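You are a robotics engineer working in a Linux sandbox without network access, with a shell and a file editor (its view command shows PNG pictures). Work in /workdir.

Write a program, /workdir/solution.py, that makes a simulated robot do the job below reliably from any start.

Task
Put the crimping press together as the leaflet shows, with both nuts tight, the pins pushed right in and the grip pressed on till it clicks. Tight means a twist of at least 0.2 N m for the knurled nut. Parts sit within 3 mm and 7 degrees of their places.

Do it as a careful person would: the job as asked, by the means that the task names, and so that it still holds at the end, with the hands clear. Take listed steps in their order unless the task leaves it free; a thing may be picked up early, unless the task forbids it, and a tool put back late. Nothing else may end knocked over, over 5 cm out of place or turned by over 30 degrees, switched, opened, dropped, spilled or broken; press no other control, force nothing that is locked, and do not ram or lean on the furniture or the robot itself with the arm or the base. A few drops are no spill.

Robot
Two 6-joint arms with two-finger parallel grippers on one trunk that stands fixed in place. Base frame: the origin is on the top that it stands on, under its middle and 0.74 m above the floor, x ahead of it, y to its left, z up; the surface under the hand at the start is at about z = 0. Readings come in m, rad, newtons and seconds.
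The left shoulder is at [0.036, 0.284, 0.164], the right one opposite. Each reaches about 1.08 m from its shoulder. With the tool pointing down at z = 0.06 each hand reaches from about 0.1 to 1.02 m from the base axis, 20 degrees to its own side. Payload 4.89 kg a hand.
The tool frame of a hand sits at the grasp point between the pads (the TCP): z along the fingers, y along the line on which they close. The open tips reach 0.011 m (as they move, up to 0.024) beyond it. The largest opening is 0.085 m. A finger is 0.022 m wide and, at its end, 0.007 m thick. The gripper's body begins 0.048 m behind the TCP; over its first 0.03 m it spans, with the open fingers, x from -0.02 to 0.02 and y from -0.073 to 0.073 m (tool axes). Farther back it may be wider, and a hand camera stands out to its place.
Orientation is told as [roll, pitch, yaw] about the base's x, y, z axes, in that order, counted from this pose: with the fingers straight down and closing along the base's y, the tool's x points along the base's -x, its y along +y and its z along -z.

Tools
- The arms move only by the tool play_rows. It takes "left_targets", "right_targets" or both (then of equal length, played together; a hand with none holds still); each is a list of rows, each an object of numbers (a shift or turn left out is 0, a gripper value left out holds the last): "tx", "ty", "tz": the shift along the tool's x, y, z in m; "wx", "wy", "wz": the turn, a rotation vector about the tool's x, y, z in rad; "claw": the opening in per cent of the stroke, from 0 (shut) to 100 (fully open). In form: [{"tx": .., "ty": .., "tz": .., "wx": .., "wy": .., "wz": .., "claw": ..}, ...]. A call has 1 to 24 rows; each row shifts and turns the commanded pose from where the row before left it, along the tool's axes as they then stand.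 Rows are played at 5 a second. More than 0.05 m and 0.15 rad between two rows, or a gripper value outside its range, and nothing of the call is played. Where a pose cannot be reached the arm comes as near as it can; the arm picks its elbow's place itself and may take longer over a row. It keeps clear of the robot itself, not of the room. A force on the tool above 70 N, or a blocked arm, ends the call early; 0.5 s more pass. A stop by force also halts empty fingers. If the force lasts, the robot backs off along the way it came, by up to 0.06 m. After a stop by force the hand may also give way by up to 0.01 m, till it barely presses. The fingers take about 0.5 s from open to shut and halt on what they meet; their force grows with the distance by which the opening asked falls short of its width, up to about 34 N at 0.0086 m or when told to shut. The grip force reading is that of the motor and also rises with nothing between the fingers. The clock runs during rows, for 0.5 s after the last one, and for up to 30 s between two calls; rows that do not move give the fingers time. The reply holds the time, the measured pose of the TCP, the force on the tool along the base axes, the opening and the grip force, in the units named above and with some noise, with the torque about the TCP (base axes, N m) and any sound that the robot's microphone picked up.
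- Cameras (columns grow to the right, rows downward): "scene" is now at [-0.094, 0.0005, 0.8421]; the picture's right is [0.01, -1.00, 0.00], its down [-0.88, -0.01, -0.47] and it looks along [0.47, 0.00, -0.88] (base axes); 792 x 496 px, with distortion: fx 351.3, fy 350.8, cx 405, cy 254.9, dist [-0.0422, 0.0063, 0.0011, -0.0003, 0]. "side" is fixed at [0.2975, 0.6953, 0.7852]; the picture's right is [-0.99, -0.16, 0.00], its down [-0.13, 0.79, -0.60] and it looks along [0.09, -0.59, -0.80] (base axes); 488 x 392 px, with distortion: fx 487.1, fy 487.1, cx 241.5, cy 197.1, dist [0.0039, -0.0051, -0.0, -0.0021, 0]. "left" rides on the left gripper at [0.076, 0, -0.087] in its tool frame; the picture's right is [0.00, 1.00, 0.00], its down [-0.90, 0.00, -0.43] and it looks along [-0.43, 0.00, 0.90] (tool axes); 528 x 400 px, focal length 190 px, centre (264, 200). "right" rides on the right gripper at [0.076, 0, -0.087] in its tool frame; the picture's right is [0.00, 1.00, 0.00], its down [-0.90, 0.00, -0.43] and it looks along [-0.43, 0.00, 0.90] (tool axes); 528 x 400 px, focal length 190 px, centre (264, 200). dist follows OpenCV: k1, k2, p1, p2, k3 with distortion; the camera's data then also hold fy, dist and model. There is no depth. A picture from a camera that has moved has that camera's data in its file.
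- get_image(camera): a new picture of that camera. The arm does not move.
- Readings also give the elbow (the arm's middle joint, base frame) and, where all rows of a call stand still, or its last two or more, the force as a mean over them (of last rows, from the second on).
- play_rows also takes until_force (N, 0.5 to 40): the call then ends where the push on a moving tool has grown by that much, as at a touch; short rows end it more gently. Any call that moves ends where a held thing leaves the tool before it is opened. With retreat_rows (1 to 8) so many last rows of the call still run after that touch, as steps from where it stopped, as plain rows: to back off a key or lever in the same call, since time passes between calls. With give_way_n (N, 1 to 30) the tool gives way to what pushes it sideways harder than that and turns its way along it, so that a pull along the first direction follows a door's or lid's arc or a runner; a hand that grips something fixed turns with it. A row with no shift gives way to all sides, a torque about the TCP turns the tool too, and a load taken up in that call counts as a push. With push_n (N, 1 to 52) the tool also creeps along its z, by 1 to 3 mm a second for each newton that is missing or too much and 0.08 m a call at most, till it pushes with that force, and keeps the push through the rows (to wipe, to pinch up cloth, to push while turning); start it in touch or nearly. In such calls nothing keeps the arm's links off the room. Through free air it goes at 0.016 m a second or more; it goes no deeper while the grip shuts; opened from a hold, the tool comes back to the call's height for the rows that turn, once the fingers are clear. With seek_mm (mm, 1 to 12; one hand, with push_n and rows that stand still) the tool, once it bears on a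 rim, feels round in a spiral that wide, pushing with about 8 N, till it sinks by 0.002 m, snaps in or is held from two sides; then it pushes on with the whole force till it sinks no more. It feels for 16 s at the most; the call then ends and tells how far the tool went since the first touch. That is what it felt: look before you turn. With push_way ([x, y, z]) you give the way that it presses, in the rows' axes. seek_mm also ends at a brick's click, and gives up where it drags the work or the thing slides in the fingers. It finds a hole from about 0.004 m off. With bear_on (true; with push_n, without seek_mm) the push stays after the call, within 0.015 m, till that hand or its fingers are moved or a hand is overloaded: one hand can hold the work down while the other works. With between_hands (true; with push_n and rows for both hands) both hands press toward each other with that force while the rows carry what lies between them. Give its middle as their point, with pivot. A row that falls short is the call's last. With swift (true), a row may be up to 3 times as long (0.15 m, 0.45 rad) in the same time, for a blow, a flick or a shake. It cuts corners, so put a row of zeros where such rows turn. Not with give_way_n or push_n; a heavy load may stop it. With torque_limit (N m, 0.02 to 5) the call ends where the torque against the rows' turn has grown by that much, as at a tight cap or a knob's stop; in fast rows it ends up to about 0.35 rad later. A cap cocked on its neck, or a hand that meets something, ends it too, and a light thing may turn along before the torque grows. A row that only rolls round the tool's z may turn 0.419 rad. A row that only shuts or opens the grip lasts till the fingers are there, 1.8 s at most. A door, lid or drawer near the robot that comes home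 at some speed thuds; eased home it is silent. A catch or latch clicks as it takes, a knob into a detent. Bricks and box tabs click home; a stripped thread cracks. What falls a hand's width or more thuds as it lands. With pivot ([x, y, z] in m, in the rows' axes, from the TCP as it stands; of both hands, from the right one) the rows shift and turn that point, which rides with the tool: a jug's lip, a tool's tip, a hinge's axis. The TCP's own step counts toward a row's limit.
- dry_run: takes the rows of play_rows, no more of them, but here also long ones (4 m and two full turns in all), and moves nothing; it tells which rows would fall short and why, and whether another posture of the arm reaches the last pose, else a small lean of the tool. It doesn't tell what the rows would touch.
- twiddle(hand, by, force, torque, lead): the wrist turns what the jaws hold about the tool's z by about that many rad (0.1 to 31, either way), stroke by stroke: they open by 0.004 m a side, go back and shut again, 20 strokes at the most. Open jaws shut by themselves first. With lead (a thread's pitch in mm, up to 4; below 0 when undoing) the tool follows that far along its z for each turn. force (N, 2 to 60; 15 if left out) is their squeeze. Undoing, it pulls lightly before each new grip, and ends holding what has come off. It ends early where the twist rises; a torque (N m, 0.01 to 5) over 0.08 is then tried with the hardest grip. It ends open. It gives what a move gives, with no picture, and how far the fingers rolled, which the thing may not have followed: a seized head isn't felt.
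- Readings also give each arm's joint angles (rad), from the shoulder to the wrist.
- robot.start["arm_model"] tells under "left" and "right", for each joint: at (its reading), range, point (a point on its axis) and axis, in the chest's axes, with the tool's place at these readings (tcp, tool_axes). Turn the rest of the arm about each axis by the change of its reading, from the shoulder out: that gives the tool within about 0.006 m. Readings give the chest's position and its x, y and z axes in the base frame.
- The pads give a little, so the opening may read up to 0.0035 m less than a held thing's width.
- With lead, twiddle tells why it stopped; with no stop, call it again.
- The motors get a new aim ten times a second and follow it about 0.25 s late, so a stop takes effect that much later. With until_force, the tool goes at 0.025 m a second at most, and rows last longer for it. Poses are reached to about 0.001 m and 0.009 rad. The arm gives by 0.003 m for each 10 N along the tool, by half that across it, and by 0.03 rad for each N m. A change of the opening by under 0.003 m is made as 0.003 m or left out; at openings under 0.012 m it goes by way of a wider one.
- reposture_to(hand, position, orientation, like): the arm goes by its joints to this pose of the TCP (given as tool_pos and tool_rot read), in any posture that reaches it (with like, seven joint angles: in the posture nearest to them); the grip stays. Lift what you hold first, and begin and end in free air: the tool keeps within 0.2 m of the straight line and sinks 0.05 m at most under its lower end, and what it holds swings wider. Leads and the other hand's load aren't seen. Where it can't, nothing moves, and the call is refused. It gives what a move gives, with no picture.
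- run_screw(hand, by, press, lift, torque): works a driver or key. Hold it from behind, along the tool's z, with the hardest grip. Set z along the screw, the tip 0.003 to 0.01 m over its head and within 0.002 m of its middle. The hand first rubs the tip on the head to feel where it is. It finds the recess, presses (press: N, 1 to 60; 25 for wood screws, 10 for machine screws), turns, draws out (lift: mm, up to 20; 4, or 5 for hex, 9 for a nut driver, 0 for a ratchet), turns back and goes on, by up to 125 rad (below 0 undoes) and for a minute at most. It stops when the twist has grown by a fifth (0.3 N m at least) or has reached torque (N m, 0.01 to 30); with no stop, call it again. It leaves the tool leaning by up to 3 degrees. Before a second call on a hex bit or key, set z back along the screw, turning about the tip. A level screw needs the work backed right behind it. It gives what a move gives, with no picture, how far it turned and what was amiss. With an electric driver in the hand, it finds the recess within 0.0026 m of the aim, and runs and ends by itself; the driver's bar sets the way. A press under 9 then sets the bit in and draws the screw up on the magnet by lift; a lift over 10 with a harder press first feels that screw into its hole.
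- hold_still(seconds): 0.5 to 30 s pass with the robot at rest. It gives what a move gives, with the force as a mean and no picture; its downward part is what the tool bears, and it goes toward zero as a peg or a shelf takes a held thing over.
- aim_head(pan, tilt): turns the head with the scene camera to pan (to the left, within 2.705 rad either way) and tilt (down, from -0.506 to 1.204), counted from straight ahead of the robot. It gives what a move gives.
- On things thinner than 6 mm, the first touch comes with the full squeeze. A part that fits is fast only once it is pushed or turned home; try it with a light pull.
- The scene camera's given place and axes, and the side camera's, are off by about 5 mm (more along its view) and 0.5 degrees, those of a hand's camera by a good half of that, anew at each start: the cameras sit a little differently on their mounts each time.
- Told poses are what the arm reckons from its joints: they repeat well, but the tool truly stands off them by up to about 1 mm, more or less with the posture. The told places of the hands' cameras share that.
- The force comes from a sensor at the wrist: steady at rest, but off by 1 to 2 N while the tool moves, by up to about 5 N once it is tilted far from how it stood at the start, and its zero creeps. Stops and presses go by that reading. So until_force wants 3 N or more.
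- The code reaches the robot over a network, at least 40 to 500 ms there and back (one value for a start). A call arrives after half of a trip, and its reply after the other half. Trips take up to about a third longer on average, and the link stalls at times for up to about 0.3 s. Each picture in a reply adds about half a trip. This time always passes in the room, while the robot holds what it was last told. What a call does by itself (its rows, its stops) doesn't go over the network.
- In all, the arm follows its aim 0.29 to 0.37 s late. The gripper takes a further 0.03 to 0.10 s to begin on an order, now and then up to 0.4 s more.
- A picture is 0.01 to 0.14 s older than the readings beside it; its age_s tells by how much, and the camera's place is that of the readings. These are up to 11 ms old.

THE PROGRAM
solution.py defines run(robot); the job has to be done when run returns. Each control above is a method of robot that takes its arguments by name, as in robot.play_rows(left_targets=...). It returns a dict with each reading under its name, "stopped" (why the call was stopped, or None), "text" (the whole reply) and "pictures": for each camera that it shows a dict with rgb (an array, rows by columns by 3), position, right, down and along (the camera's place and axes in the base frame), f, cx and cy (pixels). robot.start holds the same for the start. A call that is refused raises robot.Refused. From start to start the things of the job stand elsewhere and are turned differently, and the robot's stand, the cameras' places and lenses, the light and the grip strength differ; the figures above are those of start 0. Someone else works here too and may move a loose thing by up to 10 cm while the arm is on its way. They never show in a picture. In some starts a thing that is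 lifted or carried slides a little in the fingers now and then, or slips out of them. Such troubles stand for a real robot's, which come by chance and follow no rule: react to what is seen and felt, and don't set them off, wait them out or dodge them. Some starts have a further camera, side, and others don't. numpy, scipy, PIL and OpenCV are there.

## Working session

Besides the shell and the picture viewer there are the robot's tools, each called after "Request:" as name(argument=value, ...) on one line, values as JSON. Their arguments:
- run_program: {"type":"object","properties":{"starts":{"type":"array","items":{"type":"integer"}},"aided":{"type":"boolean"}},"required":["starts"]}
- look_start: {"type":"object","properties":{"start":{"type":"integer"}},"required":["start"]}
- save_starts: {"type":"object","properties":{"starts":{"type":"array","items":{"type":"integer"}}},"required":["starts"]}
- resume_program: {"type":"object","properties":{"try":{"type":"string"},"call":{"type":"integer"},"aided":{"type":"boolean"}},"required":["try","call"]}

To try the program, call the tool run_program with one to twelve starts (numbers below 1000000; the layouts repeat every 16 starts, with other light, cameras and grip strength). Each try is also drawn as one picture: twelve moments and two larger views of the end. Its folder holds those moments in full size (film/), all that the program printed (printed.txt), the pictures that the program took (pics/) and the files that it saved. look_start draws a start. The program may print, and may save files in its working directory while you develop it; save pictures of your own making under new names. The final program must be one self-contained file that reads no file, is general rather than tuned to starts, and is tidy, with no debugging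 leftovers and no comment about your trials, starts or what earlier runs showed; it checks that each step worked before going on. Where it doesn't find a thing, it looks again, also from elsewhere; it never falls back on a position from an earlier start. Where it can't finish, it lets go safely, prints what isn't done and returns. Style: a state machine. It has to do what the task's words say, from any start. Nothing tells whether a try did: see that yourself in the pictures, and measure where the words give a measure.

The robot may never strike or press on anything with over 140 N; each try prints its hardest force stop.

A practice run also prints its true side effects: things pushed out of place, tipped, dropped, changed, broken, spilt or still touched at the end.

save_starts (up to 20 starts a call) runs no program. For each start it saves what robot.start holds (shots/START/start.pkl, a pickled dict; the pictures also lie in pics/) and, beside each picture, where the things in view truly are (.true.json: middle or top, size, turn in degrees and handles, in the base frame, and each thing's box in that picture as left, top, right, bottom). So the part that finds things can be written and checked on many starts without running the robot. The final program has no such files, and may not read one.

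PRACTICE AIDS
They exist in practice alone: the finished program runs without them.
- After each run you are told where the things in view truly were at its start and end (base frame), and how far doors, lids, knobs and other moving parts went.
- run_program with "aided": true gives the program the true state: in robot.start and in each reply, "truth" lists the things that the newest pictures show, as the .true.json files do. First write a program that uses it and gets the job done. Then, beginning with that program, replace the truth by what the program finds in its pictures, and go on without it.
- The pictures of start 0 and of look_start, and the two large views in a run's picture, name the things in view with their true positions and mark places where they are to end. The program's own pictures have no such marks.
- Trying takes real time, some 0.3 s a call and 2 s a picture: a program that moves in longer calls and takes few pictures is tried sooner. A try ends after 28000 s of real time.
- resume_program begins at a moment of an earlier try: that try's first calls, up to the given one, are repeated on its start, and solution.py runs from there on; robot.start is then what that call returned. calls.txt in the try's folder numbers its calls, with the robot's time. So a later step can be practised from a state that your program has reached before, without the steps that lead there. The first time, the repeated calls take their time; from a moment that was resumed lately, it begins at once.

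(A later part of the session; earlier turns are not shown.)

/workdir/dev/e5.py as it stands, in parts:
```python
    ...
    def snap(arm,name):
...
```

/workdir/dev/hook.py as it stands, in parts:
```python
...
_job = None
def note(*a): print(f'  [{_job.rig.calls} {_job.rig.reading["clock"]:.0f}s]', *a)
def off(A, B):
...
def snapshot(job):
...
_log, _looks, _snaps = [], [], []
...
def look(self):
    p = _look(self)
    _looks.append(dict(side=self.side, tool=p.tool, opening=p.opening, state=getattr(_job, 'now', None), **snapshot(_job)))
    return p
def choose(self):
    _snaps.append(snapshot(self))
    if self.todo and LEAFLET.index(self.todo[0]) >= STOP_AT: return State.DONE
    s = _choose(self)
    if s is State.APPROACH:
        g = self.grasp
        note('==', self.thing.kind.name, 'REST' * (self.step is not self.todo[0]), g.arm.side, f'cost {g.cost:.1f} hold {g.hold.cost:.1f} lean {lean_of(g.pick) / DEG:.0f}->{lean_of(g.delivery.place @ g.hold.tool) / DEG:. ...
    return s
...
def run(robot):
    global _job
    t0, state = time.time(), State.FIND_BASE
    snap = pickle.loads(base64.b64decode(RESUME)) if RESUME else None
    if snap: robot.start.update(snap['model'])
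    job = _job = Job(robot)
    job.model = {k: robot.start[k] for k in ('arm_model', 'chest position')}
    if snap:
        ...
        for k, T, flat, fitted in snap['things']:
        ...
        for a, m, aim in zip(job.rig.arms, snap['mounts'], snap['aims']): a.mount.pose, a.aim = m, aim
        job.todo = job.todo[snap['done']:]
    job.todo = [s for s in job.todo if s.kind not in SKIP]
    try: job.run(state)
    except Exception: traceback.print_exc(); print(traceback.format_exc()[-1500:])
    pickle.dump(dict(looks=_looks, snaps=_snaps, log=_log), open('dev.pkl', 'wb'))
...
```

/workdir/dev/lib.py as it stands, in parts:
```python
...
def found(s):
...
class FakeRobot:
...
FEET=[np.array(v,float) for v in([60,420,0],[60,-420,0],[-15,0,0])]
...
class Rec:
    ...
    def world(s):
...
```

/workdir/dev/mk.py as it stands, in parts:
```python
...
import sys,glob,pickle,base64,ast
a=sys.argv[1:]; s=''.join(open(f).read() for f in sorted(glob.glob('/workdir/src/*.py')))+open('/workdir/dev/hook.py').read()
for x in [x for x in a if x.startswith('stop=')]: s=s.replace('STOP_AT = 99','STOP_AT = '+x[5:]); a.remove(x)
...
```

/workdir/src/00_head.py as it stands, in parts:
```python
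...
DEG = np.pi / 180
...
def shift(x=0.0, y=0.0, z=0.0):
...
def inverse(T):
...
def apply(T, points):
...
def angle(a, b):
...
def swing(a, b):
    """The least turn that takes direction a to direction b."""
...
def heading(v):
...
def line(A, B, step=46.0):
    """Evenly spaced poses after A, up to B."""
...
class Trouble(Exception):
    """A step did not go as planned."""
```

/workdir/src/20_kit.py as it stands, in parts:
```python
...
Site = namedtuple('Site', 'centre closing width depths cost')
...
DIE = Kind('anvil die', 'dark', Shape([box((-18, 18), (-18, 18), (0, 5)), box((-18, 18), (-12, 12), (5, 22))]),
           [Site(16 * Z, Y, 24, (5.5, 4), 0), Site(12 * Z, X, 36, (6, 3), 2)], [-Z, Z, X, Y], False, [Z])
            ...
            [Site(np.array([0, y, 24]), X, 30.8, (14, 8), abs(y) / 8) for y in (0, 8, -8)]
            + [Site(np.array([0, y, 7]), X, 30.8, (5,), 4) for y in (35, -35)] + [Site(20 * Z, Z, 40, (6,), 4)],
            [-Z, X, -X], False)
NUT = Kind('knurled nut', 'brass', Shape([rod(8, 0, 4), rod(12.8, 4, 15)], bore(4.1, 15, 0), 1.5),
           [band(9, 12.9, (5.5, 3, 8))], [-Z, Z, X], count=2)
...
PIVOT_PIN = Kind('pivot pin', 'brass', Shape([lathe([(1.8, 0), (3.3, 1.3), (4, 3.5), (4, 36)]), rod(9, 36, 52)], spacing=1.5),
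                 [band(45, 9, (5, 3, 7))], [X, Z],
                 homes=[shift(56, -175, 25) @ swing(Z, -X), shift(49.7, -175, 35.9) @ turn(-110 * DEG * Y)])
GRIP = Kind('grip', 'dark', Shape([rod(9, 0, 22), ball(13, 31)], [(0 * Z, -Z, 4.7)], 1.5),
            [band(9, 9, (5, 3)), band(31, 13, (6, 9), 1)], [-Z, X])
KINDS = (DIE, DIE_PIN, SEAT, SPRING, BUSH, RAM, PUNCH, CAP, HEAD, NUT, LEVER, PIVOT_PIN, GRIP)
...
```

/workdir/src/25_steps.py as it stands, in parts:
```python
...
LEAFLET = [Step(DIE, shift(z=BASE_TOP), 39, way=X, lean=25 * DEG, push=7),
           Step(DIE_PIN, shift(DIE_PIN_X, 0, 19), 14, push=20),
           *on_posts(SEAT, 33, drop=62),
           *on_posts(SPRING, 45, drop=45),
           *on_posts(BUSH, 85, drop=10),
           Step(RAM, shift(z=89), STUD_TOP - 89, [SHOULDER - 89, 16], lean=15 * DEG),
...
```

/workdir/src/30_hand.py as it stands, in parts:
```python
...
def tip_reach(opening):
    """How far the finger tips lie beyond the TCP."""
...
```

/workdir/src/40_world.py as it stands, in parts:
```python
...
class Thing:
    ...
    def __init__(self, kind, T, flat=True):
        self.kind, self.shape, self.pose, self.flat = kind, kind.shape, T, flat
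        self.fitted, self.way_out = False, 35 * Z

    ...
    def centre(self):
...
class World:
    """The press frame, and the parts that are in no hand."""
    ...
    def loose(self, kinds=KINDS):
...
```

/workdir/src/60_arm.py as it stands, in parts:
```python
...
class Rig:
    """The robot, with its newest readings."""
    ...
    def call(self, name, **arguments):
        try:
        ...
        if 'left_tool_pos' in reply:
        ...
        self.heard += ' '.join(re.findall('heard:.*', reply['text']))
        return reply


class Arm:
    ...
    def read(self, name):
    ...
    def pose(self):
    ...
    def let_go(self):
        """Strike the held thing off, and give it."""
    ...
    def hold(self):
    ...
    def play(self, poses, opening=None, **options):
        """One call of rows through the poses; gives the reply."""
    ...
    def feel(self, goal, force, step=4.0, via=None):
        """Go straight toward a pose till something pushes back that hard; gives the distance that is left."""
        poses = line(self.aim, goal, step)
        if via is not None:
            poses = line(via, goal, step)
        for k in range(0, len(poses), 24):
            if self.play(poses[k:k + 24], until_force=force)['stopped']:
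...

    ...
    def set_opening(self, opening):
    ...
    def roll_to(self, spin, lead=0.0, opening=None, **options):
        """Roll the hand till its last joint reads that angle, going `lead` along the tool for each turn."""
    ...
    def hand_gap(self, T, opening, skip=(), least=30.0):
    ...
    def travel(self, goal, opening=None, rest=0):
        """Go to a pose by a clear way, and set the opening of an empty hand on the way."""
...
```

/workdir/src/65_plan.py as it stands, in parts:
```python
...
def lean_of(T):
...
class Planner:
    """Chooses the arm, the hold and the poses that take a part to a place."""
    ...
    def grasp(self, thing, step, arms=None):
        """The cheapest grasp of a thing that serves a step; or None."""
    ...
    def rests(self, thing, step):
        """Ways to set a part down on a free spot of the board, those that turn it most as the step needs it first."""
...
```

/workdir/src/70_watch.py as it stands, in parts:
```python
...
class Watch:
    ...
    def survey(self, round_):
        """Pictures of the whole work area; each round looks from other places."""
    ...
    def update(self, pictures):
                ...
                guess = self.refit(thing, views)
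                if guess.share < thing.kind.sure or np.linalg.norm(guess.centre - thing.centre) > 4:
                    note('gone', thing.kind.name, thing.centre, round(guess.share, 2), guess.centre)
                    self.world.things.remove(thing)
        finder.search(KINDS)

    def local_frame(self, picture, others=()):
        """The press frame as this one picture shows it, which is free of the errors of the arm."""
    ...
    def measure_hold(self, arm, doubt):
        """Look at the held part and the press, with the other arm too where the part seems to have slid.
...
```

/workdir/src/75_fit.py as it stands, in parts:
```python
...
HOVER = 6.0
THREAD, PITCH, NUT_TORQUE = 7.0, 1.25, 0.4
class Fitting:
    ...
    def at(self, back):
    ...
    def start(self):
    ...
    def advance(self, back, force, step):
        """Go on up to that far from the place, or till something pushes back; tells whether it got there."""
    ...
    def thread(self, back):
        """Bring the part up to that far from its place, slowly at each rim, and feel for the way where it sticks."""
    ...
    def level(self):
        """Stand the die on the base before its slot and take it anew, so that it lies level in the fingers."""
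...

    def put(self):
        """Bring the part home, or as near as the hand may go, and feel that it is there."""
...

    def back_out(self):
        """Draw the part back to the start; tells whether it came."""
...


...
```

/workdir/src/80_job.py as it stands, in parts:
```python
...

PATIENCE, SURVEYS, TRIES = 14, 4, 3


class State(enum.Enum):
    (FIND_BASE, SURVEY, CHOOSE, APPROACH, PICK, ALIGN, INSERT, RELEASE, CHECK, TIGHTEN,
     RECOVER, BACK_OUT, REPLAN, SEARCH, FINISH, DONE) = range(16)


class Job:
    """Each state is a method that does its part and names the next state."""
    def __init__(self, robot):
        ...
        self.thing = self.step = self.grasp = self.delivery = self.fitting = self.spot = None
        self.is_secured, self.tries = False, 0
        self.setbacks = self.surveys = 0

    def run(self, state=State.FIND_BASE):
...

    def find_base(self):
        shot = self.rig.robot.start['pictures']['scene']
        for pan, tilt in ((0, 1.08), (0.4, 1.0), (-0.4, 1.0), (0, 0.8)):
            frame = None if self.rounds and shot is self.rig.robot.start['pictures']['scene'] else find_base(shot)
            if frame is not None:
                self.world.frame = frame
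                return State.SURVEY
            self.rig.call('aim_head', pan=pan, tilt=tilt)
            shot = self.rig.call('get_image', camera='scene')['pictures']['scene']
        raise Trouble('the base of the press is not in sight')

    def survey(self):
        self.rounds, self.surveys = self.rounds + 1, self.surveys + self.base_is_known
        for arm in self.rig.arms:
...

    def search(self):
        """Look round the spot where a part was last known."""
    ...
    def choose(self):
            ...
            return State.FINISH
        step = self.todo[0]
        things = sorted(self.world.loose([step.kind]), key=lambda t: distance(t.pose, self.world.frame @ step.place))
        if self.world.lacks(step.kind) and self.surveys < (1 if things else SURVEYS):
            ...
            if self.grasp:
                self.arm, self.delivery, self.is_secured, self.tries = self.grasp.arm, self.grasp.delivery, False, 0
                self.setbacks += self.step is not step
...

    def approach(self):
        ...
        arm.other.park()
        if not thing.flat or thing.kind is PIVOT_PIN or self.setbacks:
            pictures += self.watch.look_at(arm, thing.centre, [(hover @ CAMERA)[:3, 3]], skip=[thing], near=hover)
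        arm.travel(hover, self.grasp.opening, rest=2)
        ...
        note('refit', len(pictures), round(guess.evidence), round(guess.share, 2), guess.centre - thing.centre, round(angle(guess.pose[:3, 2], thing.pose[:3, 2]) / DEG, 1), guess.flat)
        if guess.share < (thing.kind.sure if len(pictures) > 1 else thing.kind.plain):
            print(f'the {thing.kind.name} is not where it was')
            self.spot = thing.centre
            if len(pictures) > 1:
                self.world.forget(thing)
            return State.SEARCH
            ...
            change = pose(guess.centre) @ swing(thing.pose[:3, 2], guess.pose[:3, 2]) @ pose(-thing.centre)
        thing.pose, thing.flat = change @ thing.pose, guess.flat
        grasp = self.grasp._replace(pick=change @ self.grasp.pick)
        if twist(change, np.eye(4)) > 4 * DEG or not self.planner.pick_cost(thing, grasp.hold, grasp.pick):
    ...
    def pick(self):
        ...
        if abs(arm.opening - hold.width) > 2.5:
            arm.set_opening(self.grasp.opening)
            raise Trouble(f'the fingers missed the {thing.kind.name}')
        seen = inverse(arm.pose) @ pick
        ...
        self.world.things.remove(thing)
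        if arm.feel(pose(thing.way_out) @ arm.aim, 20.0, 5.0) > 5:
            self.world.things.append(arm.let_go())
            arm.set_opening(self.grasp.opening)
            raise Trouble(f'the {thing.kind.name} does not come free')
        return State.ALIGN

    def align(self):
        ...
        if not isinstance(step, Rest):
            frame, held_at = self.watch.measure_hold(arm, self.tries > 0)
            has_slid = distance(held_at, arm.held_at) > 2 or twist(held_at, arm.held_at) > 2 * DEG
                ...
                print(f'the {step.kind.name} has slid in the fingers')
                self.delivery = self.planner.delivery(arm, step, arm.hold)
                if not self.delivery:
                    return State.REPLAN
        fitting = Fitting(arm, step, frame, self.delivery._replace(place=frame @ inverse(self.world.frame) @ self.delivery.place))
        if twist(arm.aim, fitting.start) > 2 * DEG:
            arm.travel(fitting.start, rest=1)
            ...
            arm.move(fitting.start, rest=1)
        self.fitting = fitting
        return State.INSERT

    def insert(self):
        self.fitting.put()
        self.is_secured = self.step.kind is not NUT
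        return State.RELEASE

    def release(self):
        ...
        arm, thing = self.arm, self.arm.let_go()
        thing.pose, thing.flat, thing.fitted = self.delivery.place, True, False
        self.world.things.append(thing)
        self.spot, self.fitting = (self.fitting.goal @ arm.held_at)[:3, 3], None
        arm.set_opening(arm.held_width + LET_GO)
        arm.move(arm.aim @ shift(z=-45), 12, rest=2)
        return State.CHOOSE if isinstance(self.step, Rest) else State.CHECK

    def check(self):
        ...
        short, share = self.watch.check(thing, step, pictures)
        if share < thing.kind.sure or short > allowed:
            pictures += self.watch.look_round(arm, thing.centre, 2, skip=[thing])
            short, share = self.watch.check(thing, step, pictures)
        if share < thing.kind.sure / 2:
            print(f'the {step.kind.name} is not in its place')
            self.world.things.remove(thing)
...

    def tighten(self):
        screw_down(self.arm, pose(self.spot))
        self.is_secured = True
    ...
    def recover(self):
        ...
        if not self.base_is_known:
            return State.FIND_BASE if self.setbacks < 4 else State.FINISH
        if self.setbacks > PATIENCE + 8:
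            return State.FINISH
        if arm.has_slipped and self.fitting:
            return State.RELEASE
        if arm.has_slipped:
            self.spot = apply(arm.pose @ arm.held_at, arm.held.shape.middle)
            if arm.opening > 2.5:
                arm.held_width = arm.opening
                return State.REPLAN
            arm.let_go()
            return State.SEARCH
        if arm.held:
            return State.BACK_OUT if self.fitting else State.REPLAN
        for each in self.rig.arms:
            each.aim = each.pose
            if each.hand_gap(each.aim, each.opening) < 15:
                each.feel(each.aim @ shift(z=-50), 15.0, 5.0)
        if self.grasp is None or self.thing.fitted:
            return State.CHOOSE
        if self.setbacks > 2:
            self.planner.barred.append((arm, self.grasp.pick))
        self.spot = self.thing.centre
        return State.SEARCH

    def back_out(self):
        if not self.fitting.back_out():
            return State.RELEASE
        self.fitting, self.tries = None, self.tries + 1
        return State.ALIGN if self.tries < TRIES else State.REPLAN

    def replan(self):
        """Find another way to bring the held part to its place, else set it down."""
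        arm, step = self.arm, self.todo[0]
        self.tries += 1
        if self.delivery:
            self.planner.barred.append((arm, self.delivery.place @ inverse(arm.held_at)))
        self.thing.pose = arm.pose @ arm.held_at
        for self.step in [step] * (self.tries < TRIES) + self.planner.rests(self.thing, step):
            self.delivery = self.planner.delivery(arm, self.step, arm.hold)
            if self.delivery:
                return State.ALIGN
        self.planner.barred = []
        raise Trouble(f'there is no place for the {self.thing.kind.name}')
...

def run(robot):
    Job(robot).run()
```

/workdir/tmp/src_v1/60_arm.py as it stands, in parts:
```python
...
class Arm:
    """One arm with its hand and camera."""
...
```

```bash
cd /workdir
python3 - <<'E'
def sub(f,a,b,n=1):
    s=open(f).read(); assert s.count(a)>=1,(f,a); open(f,'w').write(s.replace(a,b) if n==0 else s.replace(a,b,n))
F='src/75_fit.py'
s=open(F).read(); i=s.index("    def put(self):")
s=s[:i]+'''    def push_home(self, home, push):
        """Push till the part bears, or the grip clicks; tells whether it is home."""
        rig = self.arm.rig
        self.advance(min(home, self.left) - 3 - push / 2.5, push, 1.2)
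        if self.step.kind is GRIP:
            return bool(re.search('snap|click', rig.heard))
        return bool(rig.reading['stopped']) and self.left < home + 2

    def put(self):
        """Bring the part home, or as near as the hand may go."""
        step, home = self.step, THREAD if self.step.kind is NUT else 0.0
        self.arm.rig.heard = ''
        if isinstance(step, Rest):
            self.advance(-25, 3.0, 2.0)
            return
        if step.kind is DIE:
            self.level()
        self.thread(self.short or home + 4)
        if not self.short and not any(self.push_home(home, more * step.push) for more in (1.0, 1.25)):
            raise Trouble(f'the {self.name} stopped {self.left - home:.1f} mm short of its place')

    def back_out(self):
        """Draw the part back to the start; tells whether it came."""
        return self.arm.feel(self.at(self.step.run + HOVER * (self.step.kind is not DIE)), 15.0) < 3


def screw_down(arm, place):
    """Run a nut that stands on its stud down to its place in long strokes, and tighten it."""
    over = pose(place + (6.5 + tip_reach(26)) * Z, (swing(arm.aim[:3, 2], -Z) @ arm.aim)[:3, :3])
    arm.travel(shift(z=30) @ over, 35.0)
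    if arm.feel(over, 4.0, 5.0) > 2:
        raise Trouble('the fingers met something over the nut')
    spin = arm.read('joint angles')[-1]
    for _ in range(9):
        arm.roll_to(-2.9, PITCH, 35.0)
        arm.set_opening(0)
        if abs(arm.opening - 26) > 2.5:
            raise Trouble('the fingers missed the nut')
        reply = arm.roll_to(2.9, PITCH, torque_limit=0.15)
        note('stroke', off(over, arm.pose), arm.opening, arm.read('wrist_force'), arm.read('wrist_torque'), arm.read('joint angles')[-1], reply['stopped'], arm.rig.heard)
        if reply['stopped']:
            break
    for _ in range(5):
        arm.play([pose(over[:3, 3], arm.aim[:3, :3])] * 2, 35.0)
        reply = arm.rig.call('twiddle', hand=arm.side, by=31.0, force=20, torque=NUT_TORQUE, lead=PITCH)
        arm.aim = arm.pose
        note('twiddle', off(over, arm.pose), [l for l in reply['text'].split('\\n') if not l.startswith(('left', 'right', 'chest', 'head'))])
        if 'torque asked' in reply['text']:
            arm.roll_to(spin)
            return
    raise Trouble('the nut does not get tight')
'''
open(F,'w').write(s)
J='src/80_job.py'
s=open(J).read(); i=s.index("    def find_base(self):"); j=s.index("    def survey(self):")
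s=s[:i]+'''    def find_base(self):
        shot = self.rig.robot.start['pictures']['scene']
        if self.setbacks:
            pan, tilt = GLANCES[self.setbacks - 1]
            self.rig.call('aim_head', pan=pan, tilt=tilt)
            shot = self.rig.call('get_image', camera='scene')['pictures']['scene']
        frame = find_base(shot)
        if frame is None:
            raise Trouble('the base of the press is not in sight')
        self.world.frame = frame
        return State.SURVEY

'''+s[j:]
open(J,'w').write(s)
sub(J,"PATIENCE, SURVEYS, TRIES = 14, 4, 3\n","PATIENCE, SURVEYS, TRIES = 14, 4, 3\nGLANCES = [(0.0, 1.1), (0.4, 1.0), (-0.4, 1.0), (0.0, 0.8)]\n")
sub(J,"if self.setbacks < 4 else","if self.setbacks <= len(GLANCES) else")
sub(J,"        self.is_secured, self.tries = False, 0\n        self.setbacks = self.surveys = 0\n","        self.is_released = self.is_secured = False\n        self.setbacks = self.surveys = self.tries = 0\n")
sub(J,"        step = self.todo[0]\n        things","        step, self.is_released, self.is_secured, self.tries = self.todo[0], False, False, 0\n        things")
sub(J,"self.arm, self.delivery, self.is_secured, self.tries = self.grasp.arm, self.grasp.delivery, False, 0","self.arm, self.delivery = self.grasp.arm, self.grasp.delivery")
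sub(J,'''        if not thing.flat or thing.kind is PIVOT_PIN or self.setbacks:
''','''        if thing.way_out is not None:
            arm.travel(hover, self.grasp.opening)
            return State.PICK
        if not thing.flat or thing.kind is PIVOT_PIN or self.setbacks:
''')
sub(J,"(thing.kind.sure if len(pictures) > 1 else thing.kind.plain)","(thing.kind.sure if self.setbacks else thing.kind.plain)")
sub(J,"            if len(pictures) > 1:\n","            if self.setbacks:\n")
sub(J,"change @ thing.pose, guess.flat\n","change @ thing.pose, thing.flat and guess.flat\n")
sub(J,"pose(thing.way_out) @ arm.aim","pose(35 * Z if thing.way_out is None else thing.way_out) @ arm.aim")
sub('src/40_world.py',"False, 35 * Z","False, None")
sub(J,'''        self.is_secured = self.step.kind is not NUT
''','''        self.is_secured = self.step.kind is not NUT
        self.spot = (self.fitting.goal @ self.arm.held_at)[:3, 3]
''')
sub(J,'''        thing.pose, thing.flat, thing.fitted = self.delivery.place, True, False
''','''        thing.pose, thing.flat, thing.way_out = self.delivery.place, True, None
''')
sub(J,'''        self.spot, self.fitting = (self.fitting.goal @ arm.held_at)[:3, 3], None
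''','''        self.fitting, self.is_released = None, not isinstance(self.step, Rest)
''')
sub(J,"        return State.CHOOSE if isinstance(self.step, Rest) else State.CHECK","        return State.CHECK if self.is_released else State.CHOOSE")
sub(J,"        if share < thing.kind.sure or short > allowed:\n","        if share < thing.kind.sure or short > allowed or self.setbacks and not self.is_secured:\n")
sub(J,"        if share < thing.kind.sure / 2:\n","        if share < thing.kind.sure * (0.3 if self.is_secured else 1):\n")
sub(J,'''            self.world.things.remove(thing)
            return State.SEARCH
        if short''','''            self.world.things.remove(thing)
            self.is_released = False
            return State.SEARCH
        if short''')
sub(J,"screw_down(self.arm, pose(self.spot))","screw_down(self.arm, self.spot)")
sub(J,"        self.fitting = fitting\n","        self.fitting, self.spot = fitting, (fitting.goal @ arm.held_at)[:3, 3]\n")
s=open(J).read(); i=s.index("        if arm.has_slipped and self.fitting:"); j=s.index("    def back_out(self):")
s=s[:i]+'''        if arm.has_slipped:
            return State.SLIPPED
        if arm.held:
            return State.BACK_OUT if self.fitting else State.REPLAN
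        if arm is self.arm and self.grasp and arm.opening < self.grasp.opening:
            arm.set_opening(self.grasp.opening)
        for each in self.rig.arms:
            if each.hand_gap(each.aim, each.opening) < 15:
                each.feel(each.aim @ shift(z=-50), 15.0, 5.0)
        if self.is_released and not self.thing.fitted:
            return State.CHECK
        if self.grasp is None or self.thing.fitted:
            return State.CHOOSE
        if self.setbacks > 2:
            self.planner.barred.append((arm, self.grasp.pick))
        self.spot = self.thing.centre
        return State.SEARCH

    def slipped(self):
        """The part has left the fingers, or is barely held.  Over its place it may have fallen into it."""
        arm, place = self.arm, self.delivery.place[:3, 3]
        last = apply(arm.pose @ arm.held_at, arm.held.shape.middle)
        if self.fitting or np.linalg.norm((last - place)[:2]) < 25 and arm.opening < 2.5:
            self.spot = self.spot if self.fitting else place
            return State.RELEASE
        if arm.opening > 2.5:
            arm.held_width = arm.opening
            return State.REPLAN
        arm.let_go()
        arm.set_opening(self.grasp.opening)
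        self.spot = last
        return State.SEARCH

'''+s[j:]
s=s.replace("if arm is self.arm and self.grasp and","if self.grasp and").replace("RECOVER, BACK_OUT, REPLAN, SEARCH, FINISH, DONE) = range(16)","RECOVER, SLIPPED, BACK_OUT, REPLAN, SEARCH, FINISH, DONE) = range(17)")
s=s.replace('''            arm.set_opening(self.grasp.opening)
            raise Trouble(f'the fingers missed''','''            raise Trouble(f'the fingers missed''').replace('''            arm.set_opening(self.grasp.opening)
            raise Trouble(f'the {thing.kind.name} does not come''','''            raise Trouble(f'the {thing.kind.name} does not come''')
s=s.replace('''                self.delivery = self.planner.delivery(arm, step, arm.hold)
                if not self.delivery:
                    return State.REPLAN
''','''                delivery = self.planner.delivery(arm, step, arm.hold)
                if not delivery:
                    return State.REPLAN
                self.delivery = delivery
''').replace('''        if self.delivery:
            self.planner.barred.append((arm, self.delivery.place @ inverse(arm.held_at)))
''','''        self.planner.barred.append((arm, self.delivery.place @ inverse(arm.held_at)))
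''').replace('''        for self.step in [step] * (self.tries < TRIES) + self.planner.rests(self.thing, step):
            self.delivery = self.planner.delivery(arm, self.step, arm.hold)
            if self.delivery:
                return State.ALIGN
''','''        for step in [step] * (self.tries < TRIES) + self.planner.rests(self.thing, step):
            delivery = self.planner.delivery(arm, step, arm.hold)
            if delivery:
                self.step, self.delivery = step, delivery
                return State.ALIGN
''')
open(J,'w').write(s)
sub('src/70_watch.py',"< 380]","< 330]")
sub('src/70_watch.py',"if guess.share < thing.kind.sure or np","if guess.share < thing.kind.sure / 2 or np")
sub('src/60_arm.py','''        poses = line(self.aim, goal, step)
        if via is not None:
            poses = line(via, goal, step)
''','''        poses = line(self.aim if via is None else via, goal, step)
''')
H='dev/hook.py'
sub(H,"    return r\n","    if r.get('truth') is not None and name == 'get_image': self.truth = r['truth']\n    return r\n")
sub(H,'''    _looks.append(dict(side=self.side, tool=p.tool, opening=p.opening, state=getattr(_job, 'now', None), **snapshot(_job)))
''','''    tr = getattr(self.rig, 'truth', None)
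    _looks.append(dict(side=self.side, tool=p.tool, opening=p.opening, state=getattr(_job, 'now', None), truth=tr, target=_job.thing and KINDS.index(_job.thing.kind), poses=[a.pose for a in self.rig.arms], openings=[a.opening for a in self.rig.arms], **snapshot(_job)))
    if tr and self.held:
        try:
            T = p.tool @ self.held_at; c = apply(T, self.held.shape.middle)
            t = min((t for t in (tr['things'] if isinstance(tr, dict) else tr) if t['name'] == self.held.kind.name), key=lambda t: np.linalg.norm(1000 * np.array(t['centre']) - c))
            note('TRUE held', (1000 * np.array(t['centre']) - c) @ p.tool[:3, :3], 'tilt', t['tilt'], round(angle(T[:3, 2], Z) / DEG, 1))
        except Exception: pass
''')
sub(H,"        job.todo = job.todo[snap['done']:]\n","        job.todo, job.base_is_known = job.todo[snap['done']:], True\n")
sub(H,"    try: job.run(state)\n","    try: _run(job, state)\n")
sub(H,"def run(robot):","_run = Job.run\ndef run(robot):")
sub(H,"'REST' * (self.step is not self.todo[0])","'REST' * isinstance(self.step, Rest)")
E
cat > tmp/t8.py <<'E'
exec(open('dev/lib.py').read())
for s in map(int,sys.argv[1:]):
    G=pickle.load(open(f'tmp/cal{s}.pkl','rb'))[0]; rig=Rig(FakeRobot(s)); w=rig.world=World(G,FEET); w.things=found(s); P=Planner(rig)
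    print('start',s)
    for st in LEAFLET:
        t=time.time(); loose=[t for t in w.things if t.kind is st.kind and not t.fitted]
        if not loose: continue
        th=loose[0]; g=P.grasp(th,st); tag=''
        if not g:
            for i,r in enumerate(P.rests(th,st)):
                g=P.grasp(th,r); tag=f'REGRASP{i}'
                if g: break
        if not g: print('  ',st.kind.name,'NONE',th.centre,round(time.time()-t,1))
        else:
            end=g.delivery.place@g.hold.tool
            if len(sys.argv)<4 or g.cost>8 or tag: print(f"   {st.kind.name:15s} {tag} {g.arm.side[0]} cost {g.cost:.1f} hold {g.hold.cost:.1f} w{g.hold.width:.0f}+{g.opening-g.hold.width:.0f} pick lean {lean_of(g.pick)/DEG:.0f} yaw {heading(-g.pick[:3,0])/DEG:.0f} | end lean {lean_of(end)/DEG:.0f} yaw {heading(-end[:3,0])/DEG:.0f} short {g.delivery.short} dc {g.delivery.cost:.1f} t {time.time()-t:.1f} at {th.centre.round()}",flush=True)
        th.pose=G@st.place; th.fitted=True
E
export OMP_NUM_THREADS=1 OPENBLAS_NUM_THREADS=1; (python3 tmp/t8.py 0 1 2 3 4 5 6 7 > tmp/o1.txt 2>&1 & python3 tmp/t8.py 8 9 10 11 12 13 14 15 > tmp/o2.txt 2>&1; wait); cat tmp/o1.txt tmp/o2.txt
```

```text
start 0
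   spring seat      l cost 9.6 hold 2.0 w24+11 pick lean 20 yaw -33 | end lean 20 yaw -0 short 50.0 dc 3.7 t 5.2 at [222. 377.  15.]
start 1
   press head NONE [395.32 -56.12  28.54] 41.5
start 2
   thrust cap       r cost 8.9 hold 0.6 w12+11 pick lean 30 yaw 73 | end lean 30 yaw -0 short 0.0 dc 2.0 t 3.8 at [ 144. -327.   16.]
   grip             r cost 10.1 hold 1.0 w26+11 pick lean 30 yaw 16 | end lean 41 yaw 73 short 0.0 dc 5.2 t 1.3 at [ 334. -330.   31.]
start 3
start 4
   return spring    l cost 14.5 hold 2.0 w21+11 pick lean 40 yaw -9 | end lean 50 yaw -0 short 0.0 dc 4.5 t 0.5 at [485. 262.  10.]
start 5
start 6
   thrust cap       r cost 9.0 hold 0.6 w12+11 pick lean 30 yaw 46 | end lean 30 yaw -0 short 0.0 dc 2.0 t 2.8 at [ 177. -399.   15.]
   knurled nut     REGRASP2 r cost 3.4 hold 0.6 w26+11 pick lean 13 yaw 0 | end lean 12 yaw -8 short 0.0 dc 0.6 t 0.9 at [ 194. -250.   12.]
start 7
   thrust cap       r cost 16.5 hold 2.0 w12+11 pick lean 22 yaw -160 | end lean 50 yaw 15 short 0.0 dc 6.0 t 3.3 at [ 194. -410.   18.]
start 8
   anvil die        l cost 8.5 hold 0.6 w24+11 pick lean 10 yaw -139 | end lean 10 yaw 0 short 0.0 dc 1.2 t 2.3 at [211. 277.  20.]
   return spring    r cost 15.5 hold 2.0 w21+11 pick lean 41 yaw 7 | end lean 50 yaw 0 short 0.0 dc 6.2 t 1.1 at [ 179. -169.   10.]
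start 9
   anvil die        l cost 9.8 hold 0.6 w24+11 pick lean 10 yaw -154 | end lean 10 yaw 0 short 0.0 dc 1.2 t 2.5 at [226. 312.  20.]
   knurled nut     REGRASP2 r cost 3.6 hold 0.0 w26+11 pick lean 9 yaw -4 | end lean 6 yaw -6 short 0.0 dc 0.3 t 1.2 at [ 197. -236.   12.]
start 10
start 11
   knurled nut      r cost 8.2 hold 2.0 w26+11 pick lean 13 yaw 11 | end lean 40 yaw 0 short 0.0 dc 3.2 t 1.0 at [ 200. -265.   11.]
start 12
start 13
   knurled nut      r cost 12.1 hold 2.0 w26+11 pick lean 28 yaw -2 | end lean 50 yaw 0 short 0.0 dc 4.5 t 1.1 at [ 201. -283.    9.]
start 14
start 15
   return spring    l cost 16.5 hold 2.0 w21+11 pick lean 50 yaw -173 | end lean 40 yaw -15 short 0.0 dc 4.5 t 2.0 at [174. 132.  10.]
```

```bash
cd /workdir
python3 - <<'E'
def sub(f,a,b,n=1):
    s=open(f).read(); assert s.count(a)>=1,(f,a); open(f,'w').write(s.replace(a,b) if n==0 else s.replace(a,b,n))
sub('src/20_kit.py',"for y in (35, -35)] + [Site(20 * Z, Z, 40, (6,), 4)],","for y in (35, -35)]\n            + [Site(np.array([0, -8, 26]), Y, 58, (9,), 3), Site(20 * Z, Z, 40, (6,), 4)],")
sub('src/80_job.py',"measure_hold(arm, self.tries > 0)","measure_hold(arm, self.tries > 0 or not self.thing.flat)")
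E
export OMP_NUM_THREADS=1 OPENBLAS_NUM_THREADS=1; python3 tmp/t8.py 1; python3 dev/mk.py stop=3
```

```text
start 1
   anvil die        l cost 2.1 hold 0.0 w24+11 pick lean 0 yaw 24 | end lean 0 yaw -0 short 0.0 dc 0.3 t 0.3 at [211. 154.  20.]
   die pin          l cost 4.2 hold 1.4 w14+11 pick lean 0 yaw -18 | end lean 0 yaw -0 short 0.0 dc 0.3 t 1.5 at [463. 115.  57.]
   spring seat      l cost 4.8 hold 0.0 w24+11 pick lean 0 yaw -31 | end lean 0 yaw -0 short 54.0 dc 2.8 t 2.9 at [274. 151.  15.]
   spring seat      l cost 5.1 hold 0.0 w24+11 pick lean 0 yaw -32 | end lean 0 yaw -0 short 54.0 dc 2.8 t 4.0 at [314. 106.  15.]
   return spring    l cost 3.0 hold 0.0 w21+11 pick lean 0 yaw -23 | end lean 0 yaw -0 short 17.0 dc 1.1 t 1.7 at [325. 157.  28.]
   return spring    l cost 3.2 hold 0.0 w21+11 pick lean 0 yaw -15 | end lean 0 yaw -0 short 17.0 dc 1.1 t 2.2 at [447. 264.  28.]
   guide bush       l cost 3.0 hold 0.0 w19+11 pick lean 0 yaw -90 | end lean 0 yaw -0 short 0.0 dc 0.0 t 0.2 at [449.  71.  18.]
   guide bush       l cost 3.8 hold 0.6 w19+11 pick lean 0 yaw -1 | end lean 0 yaw -0 short 0.0 dc 0.0 t 0.6 at [424. 125.  19.]
   ram plate        l cost 4.0 hold 0.6 w30+11 pick lean 10 yaw -27 | end lean 10 yaw -90 short 0.0 dc 1.6 t 2.0 at [256. 300.  17.]
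   crimping punch   l cost 2.5 hold 0.0 w18+11 pick lean 0 yaw -16 | end lean 0 yaw -0 short 2 dc 0.3 t 0.3 at [428. 176.  34.]
   thrust cap       r cost 5.6 hold 0.6 w12+11 pick lean 20 yaw 27 | end lean 20 yaw -0 short 0.0 dc 1.1 t 1.5 at [ 213. -417.   24.]
   press head       l cost 9.1 hold 3.0 w58+11 pick lean 0 yaw -178 | end lean 0 yaw -0 short 0.0 dc 0.0 t 4.0 at [395. -56.  29.]
   knurled nut      r cost 3.1 hold 0.0 w26+11 pick lean 10 yaw 16 | end lean 10 yaw 30 short 0.0 dc 0.8 t 1.1 at [ 255. -280.   16.]
   knurled nut      r cost 4.4 hold 0.6 w26+11 pick lean 10 yaw 33 | end lean 20 yaw -0 short 0.0 dc 1.3 t 0.2 at [ 199. -205.    9.]
   cam lever        r cost 3.7 hold 0.0 w9+11 pick lean 0 yaw 91 | end lean 0 yaw 90 short 0.0 dc 1.2 t 0.5 at [ 436. -297.   45.]
   pivot pin        r cost 3.2 hold 1.4 w18+11 pick lean 0 yaw -1 | end lean 0 yaw -0 short 0.0 dc 0.0 t 0.9 at [ 351. -241.   24.]
   grip             r cost 4.7 hold 0.6 w18+11 pick lean 8 yaw 98 | end lean 10 yaw 90 short 0.0 dc 1.6 t 0.6 at [ 326. -295.   20.]
2152 lines
```

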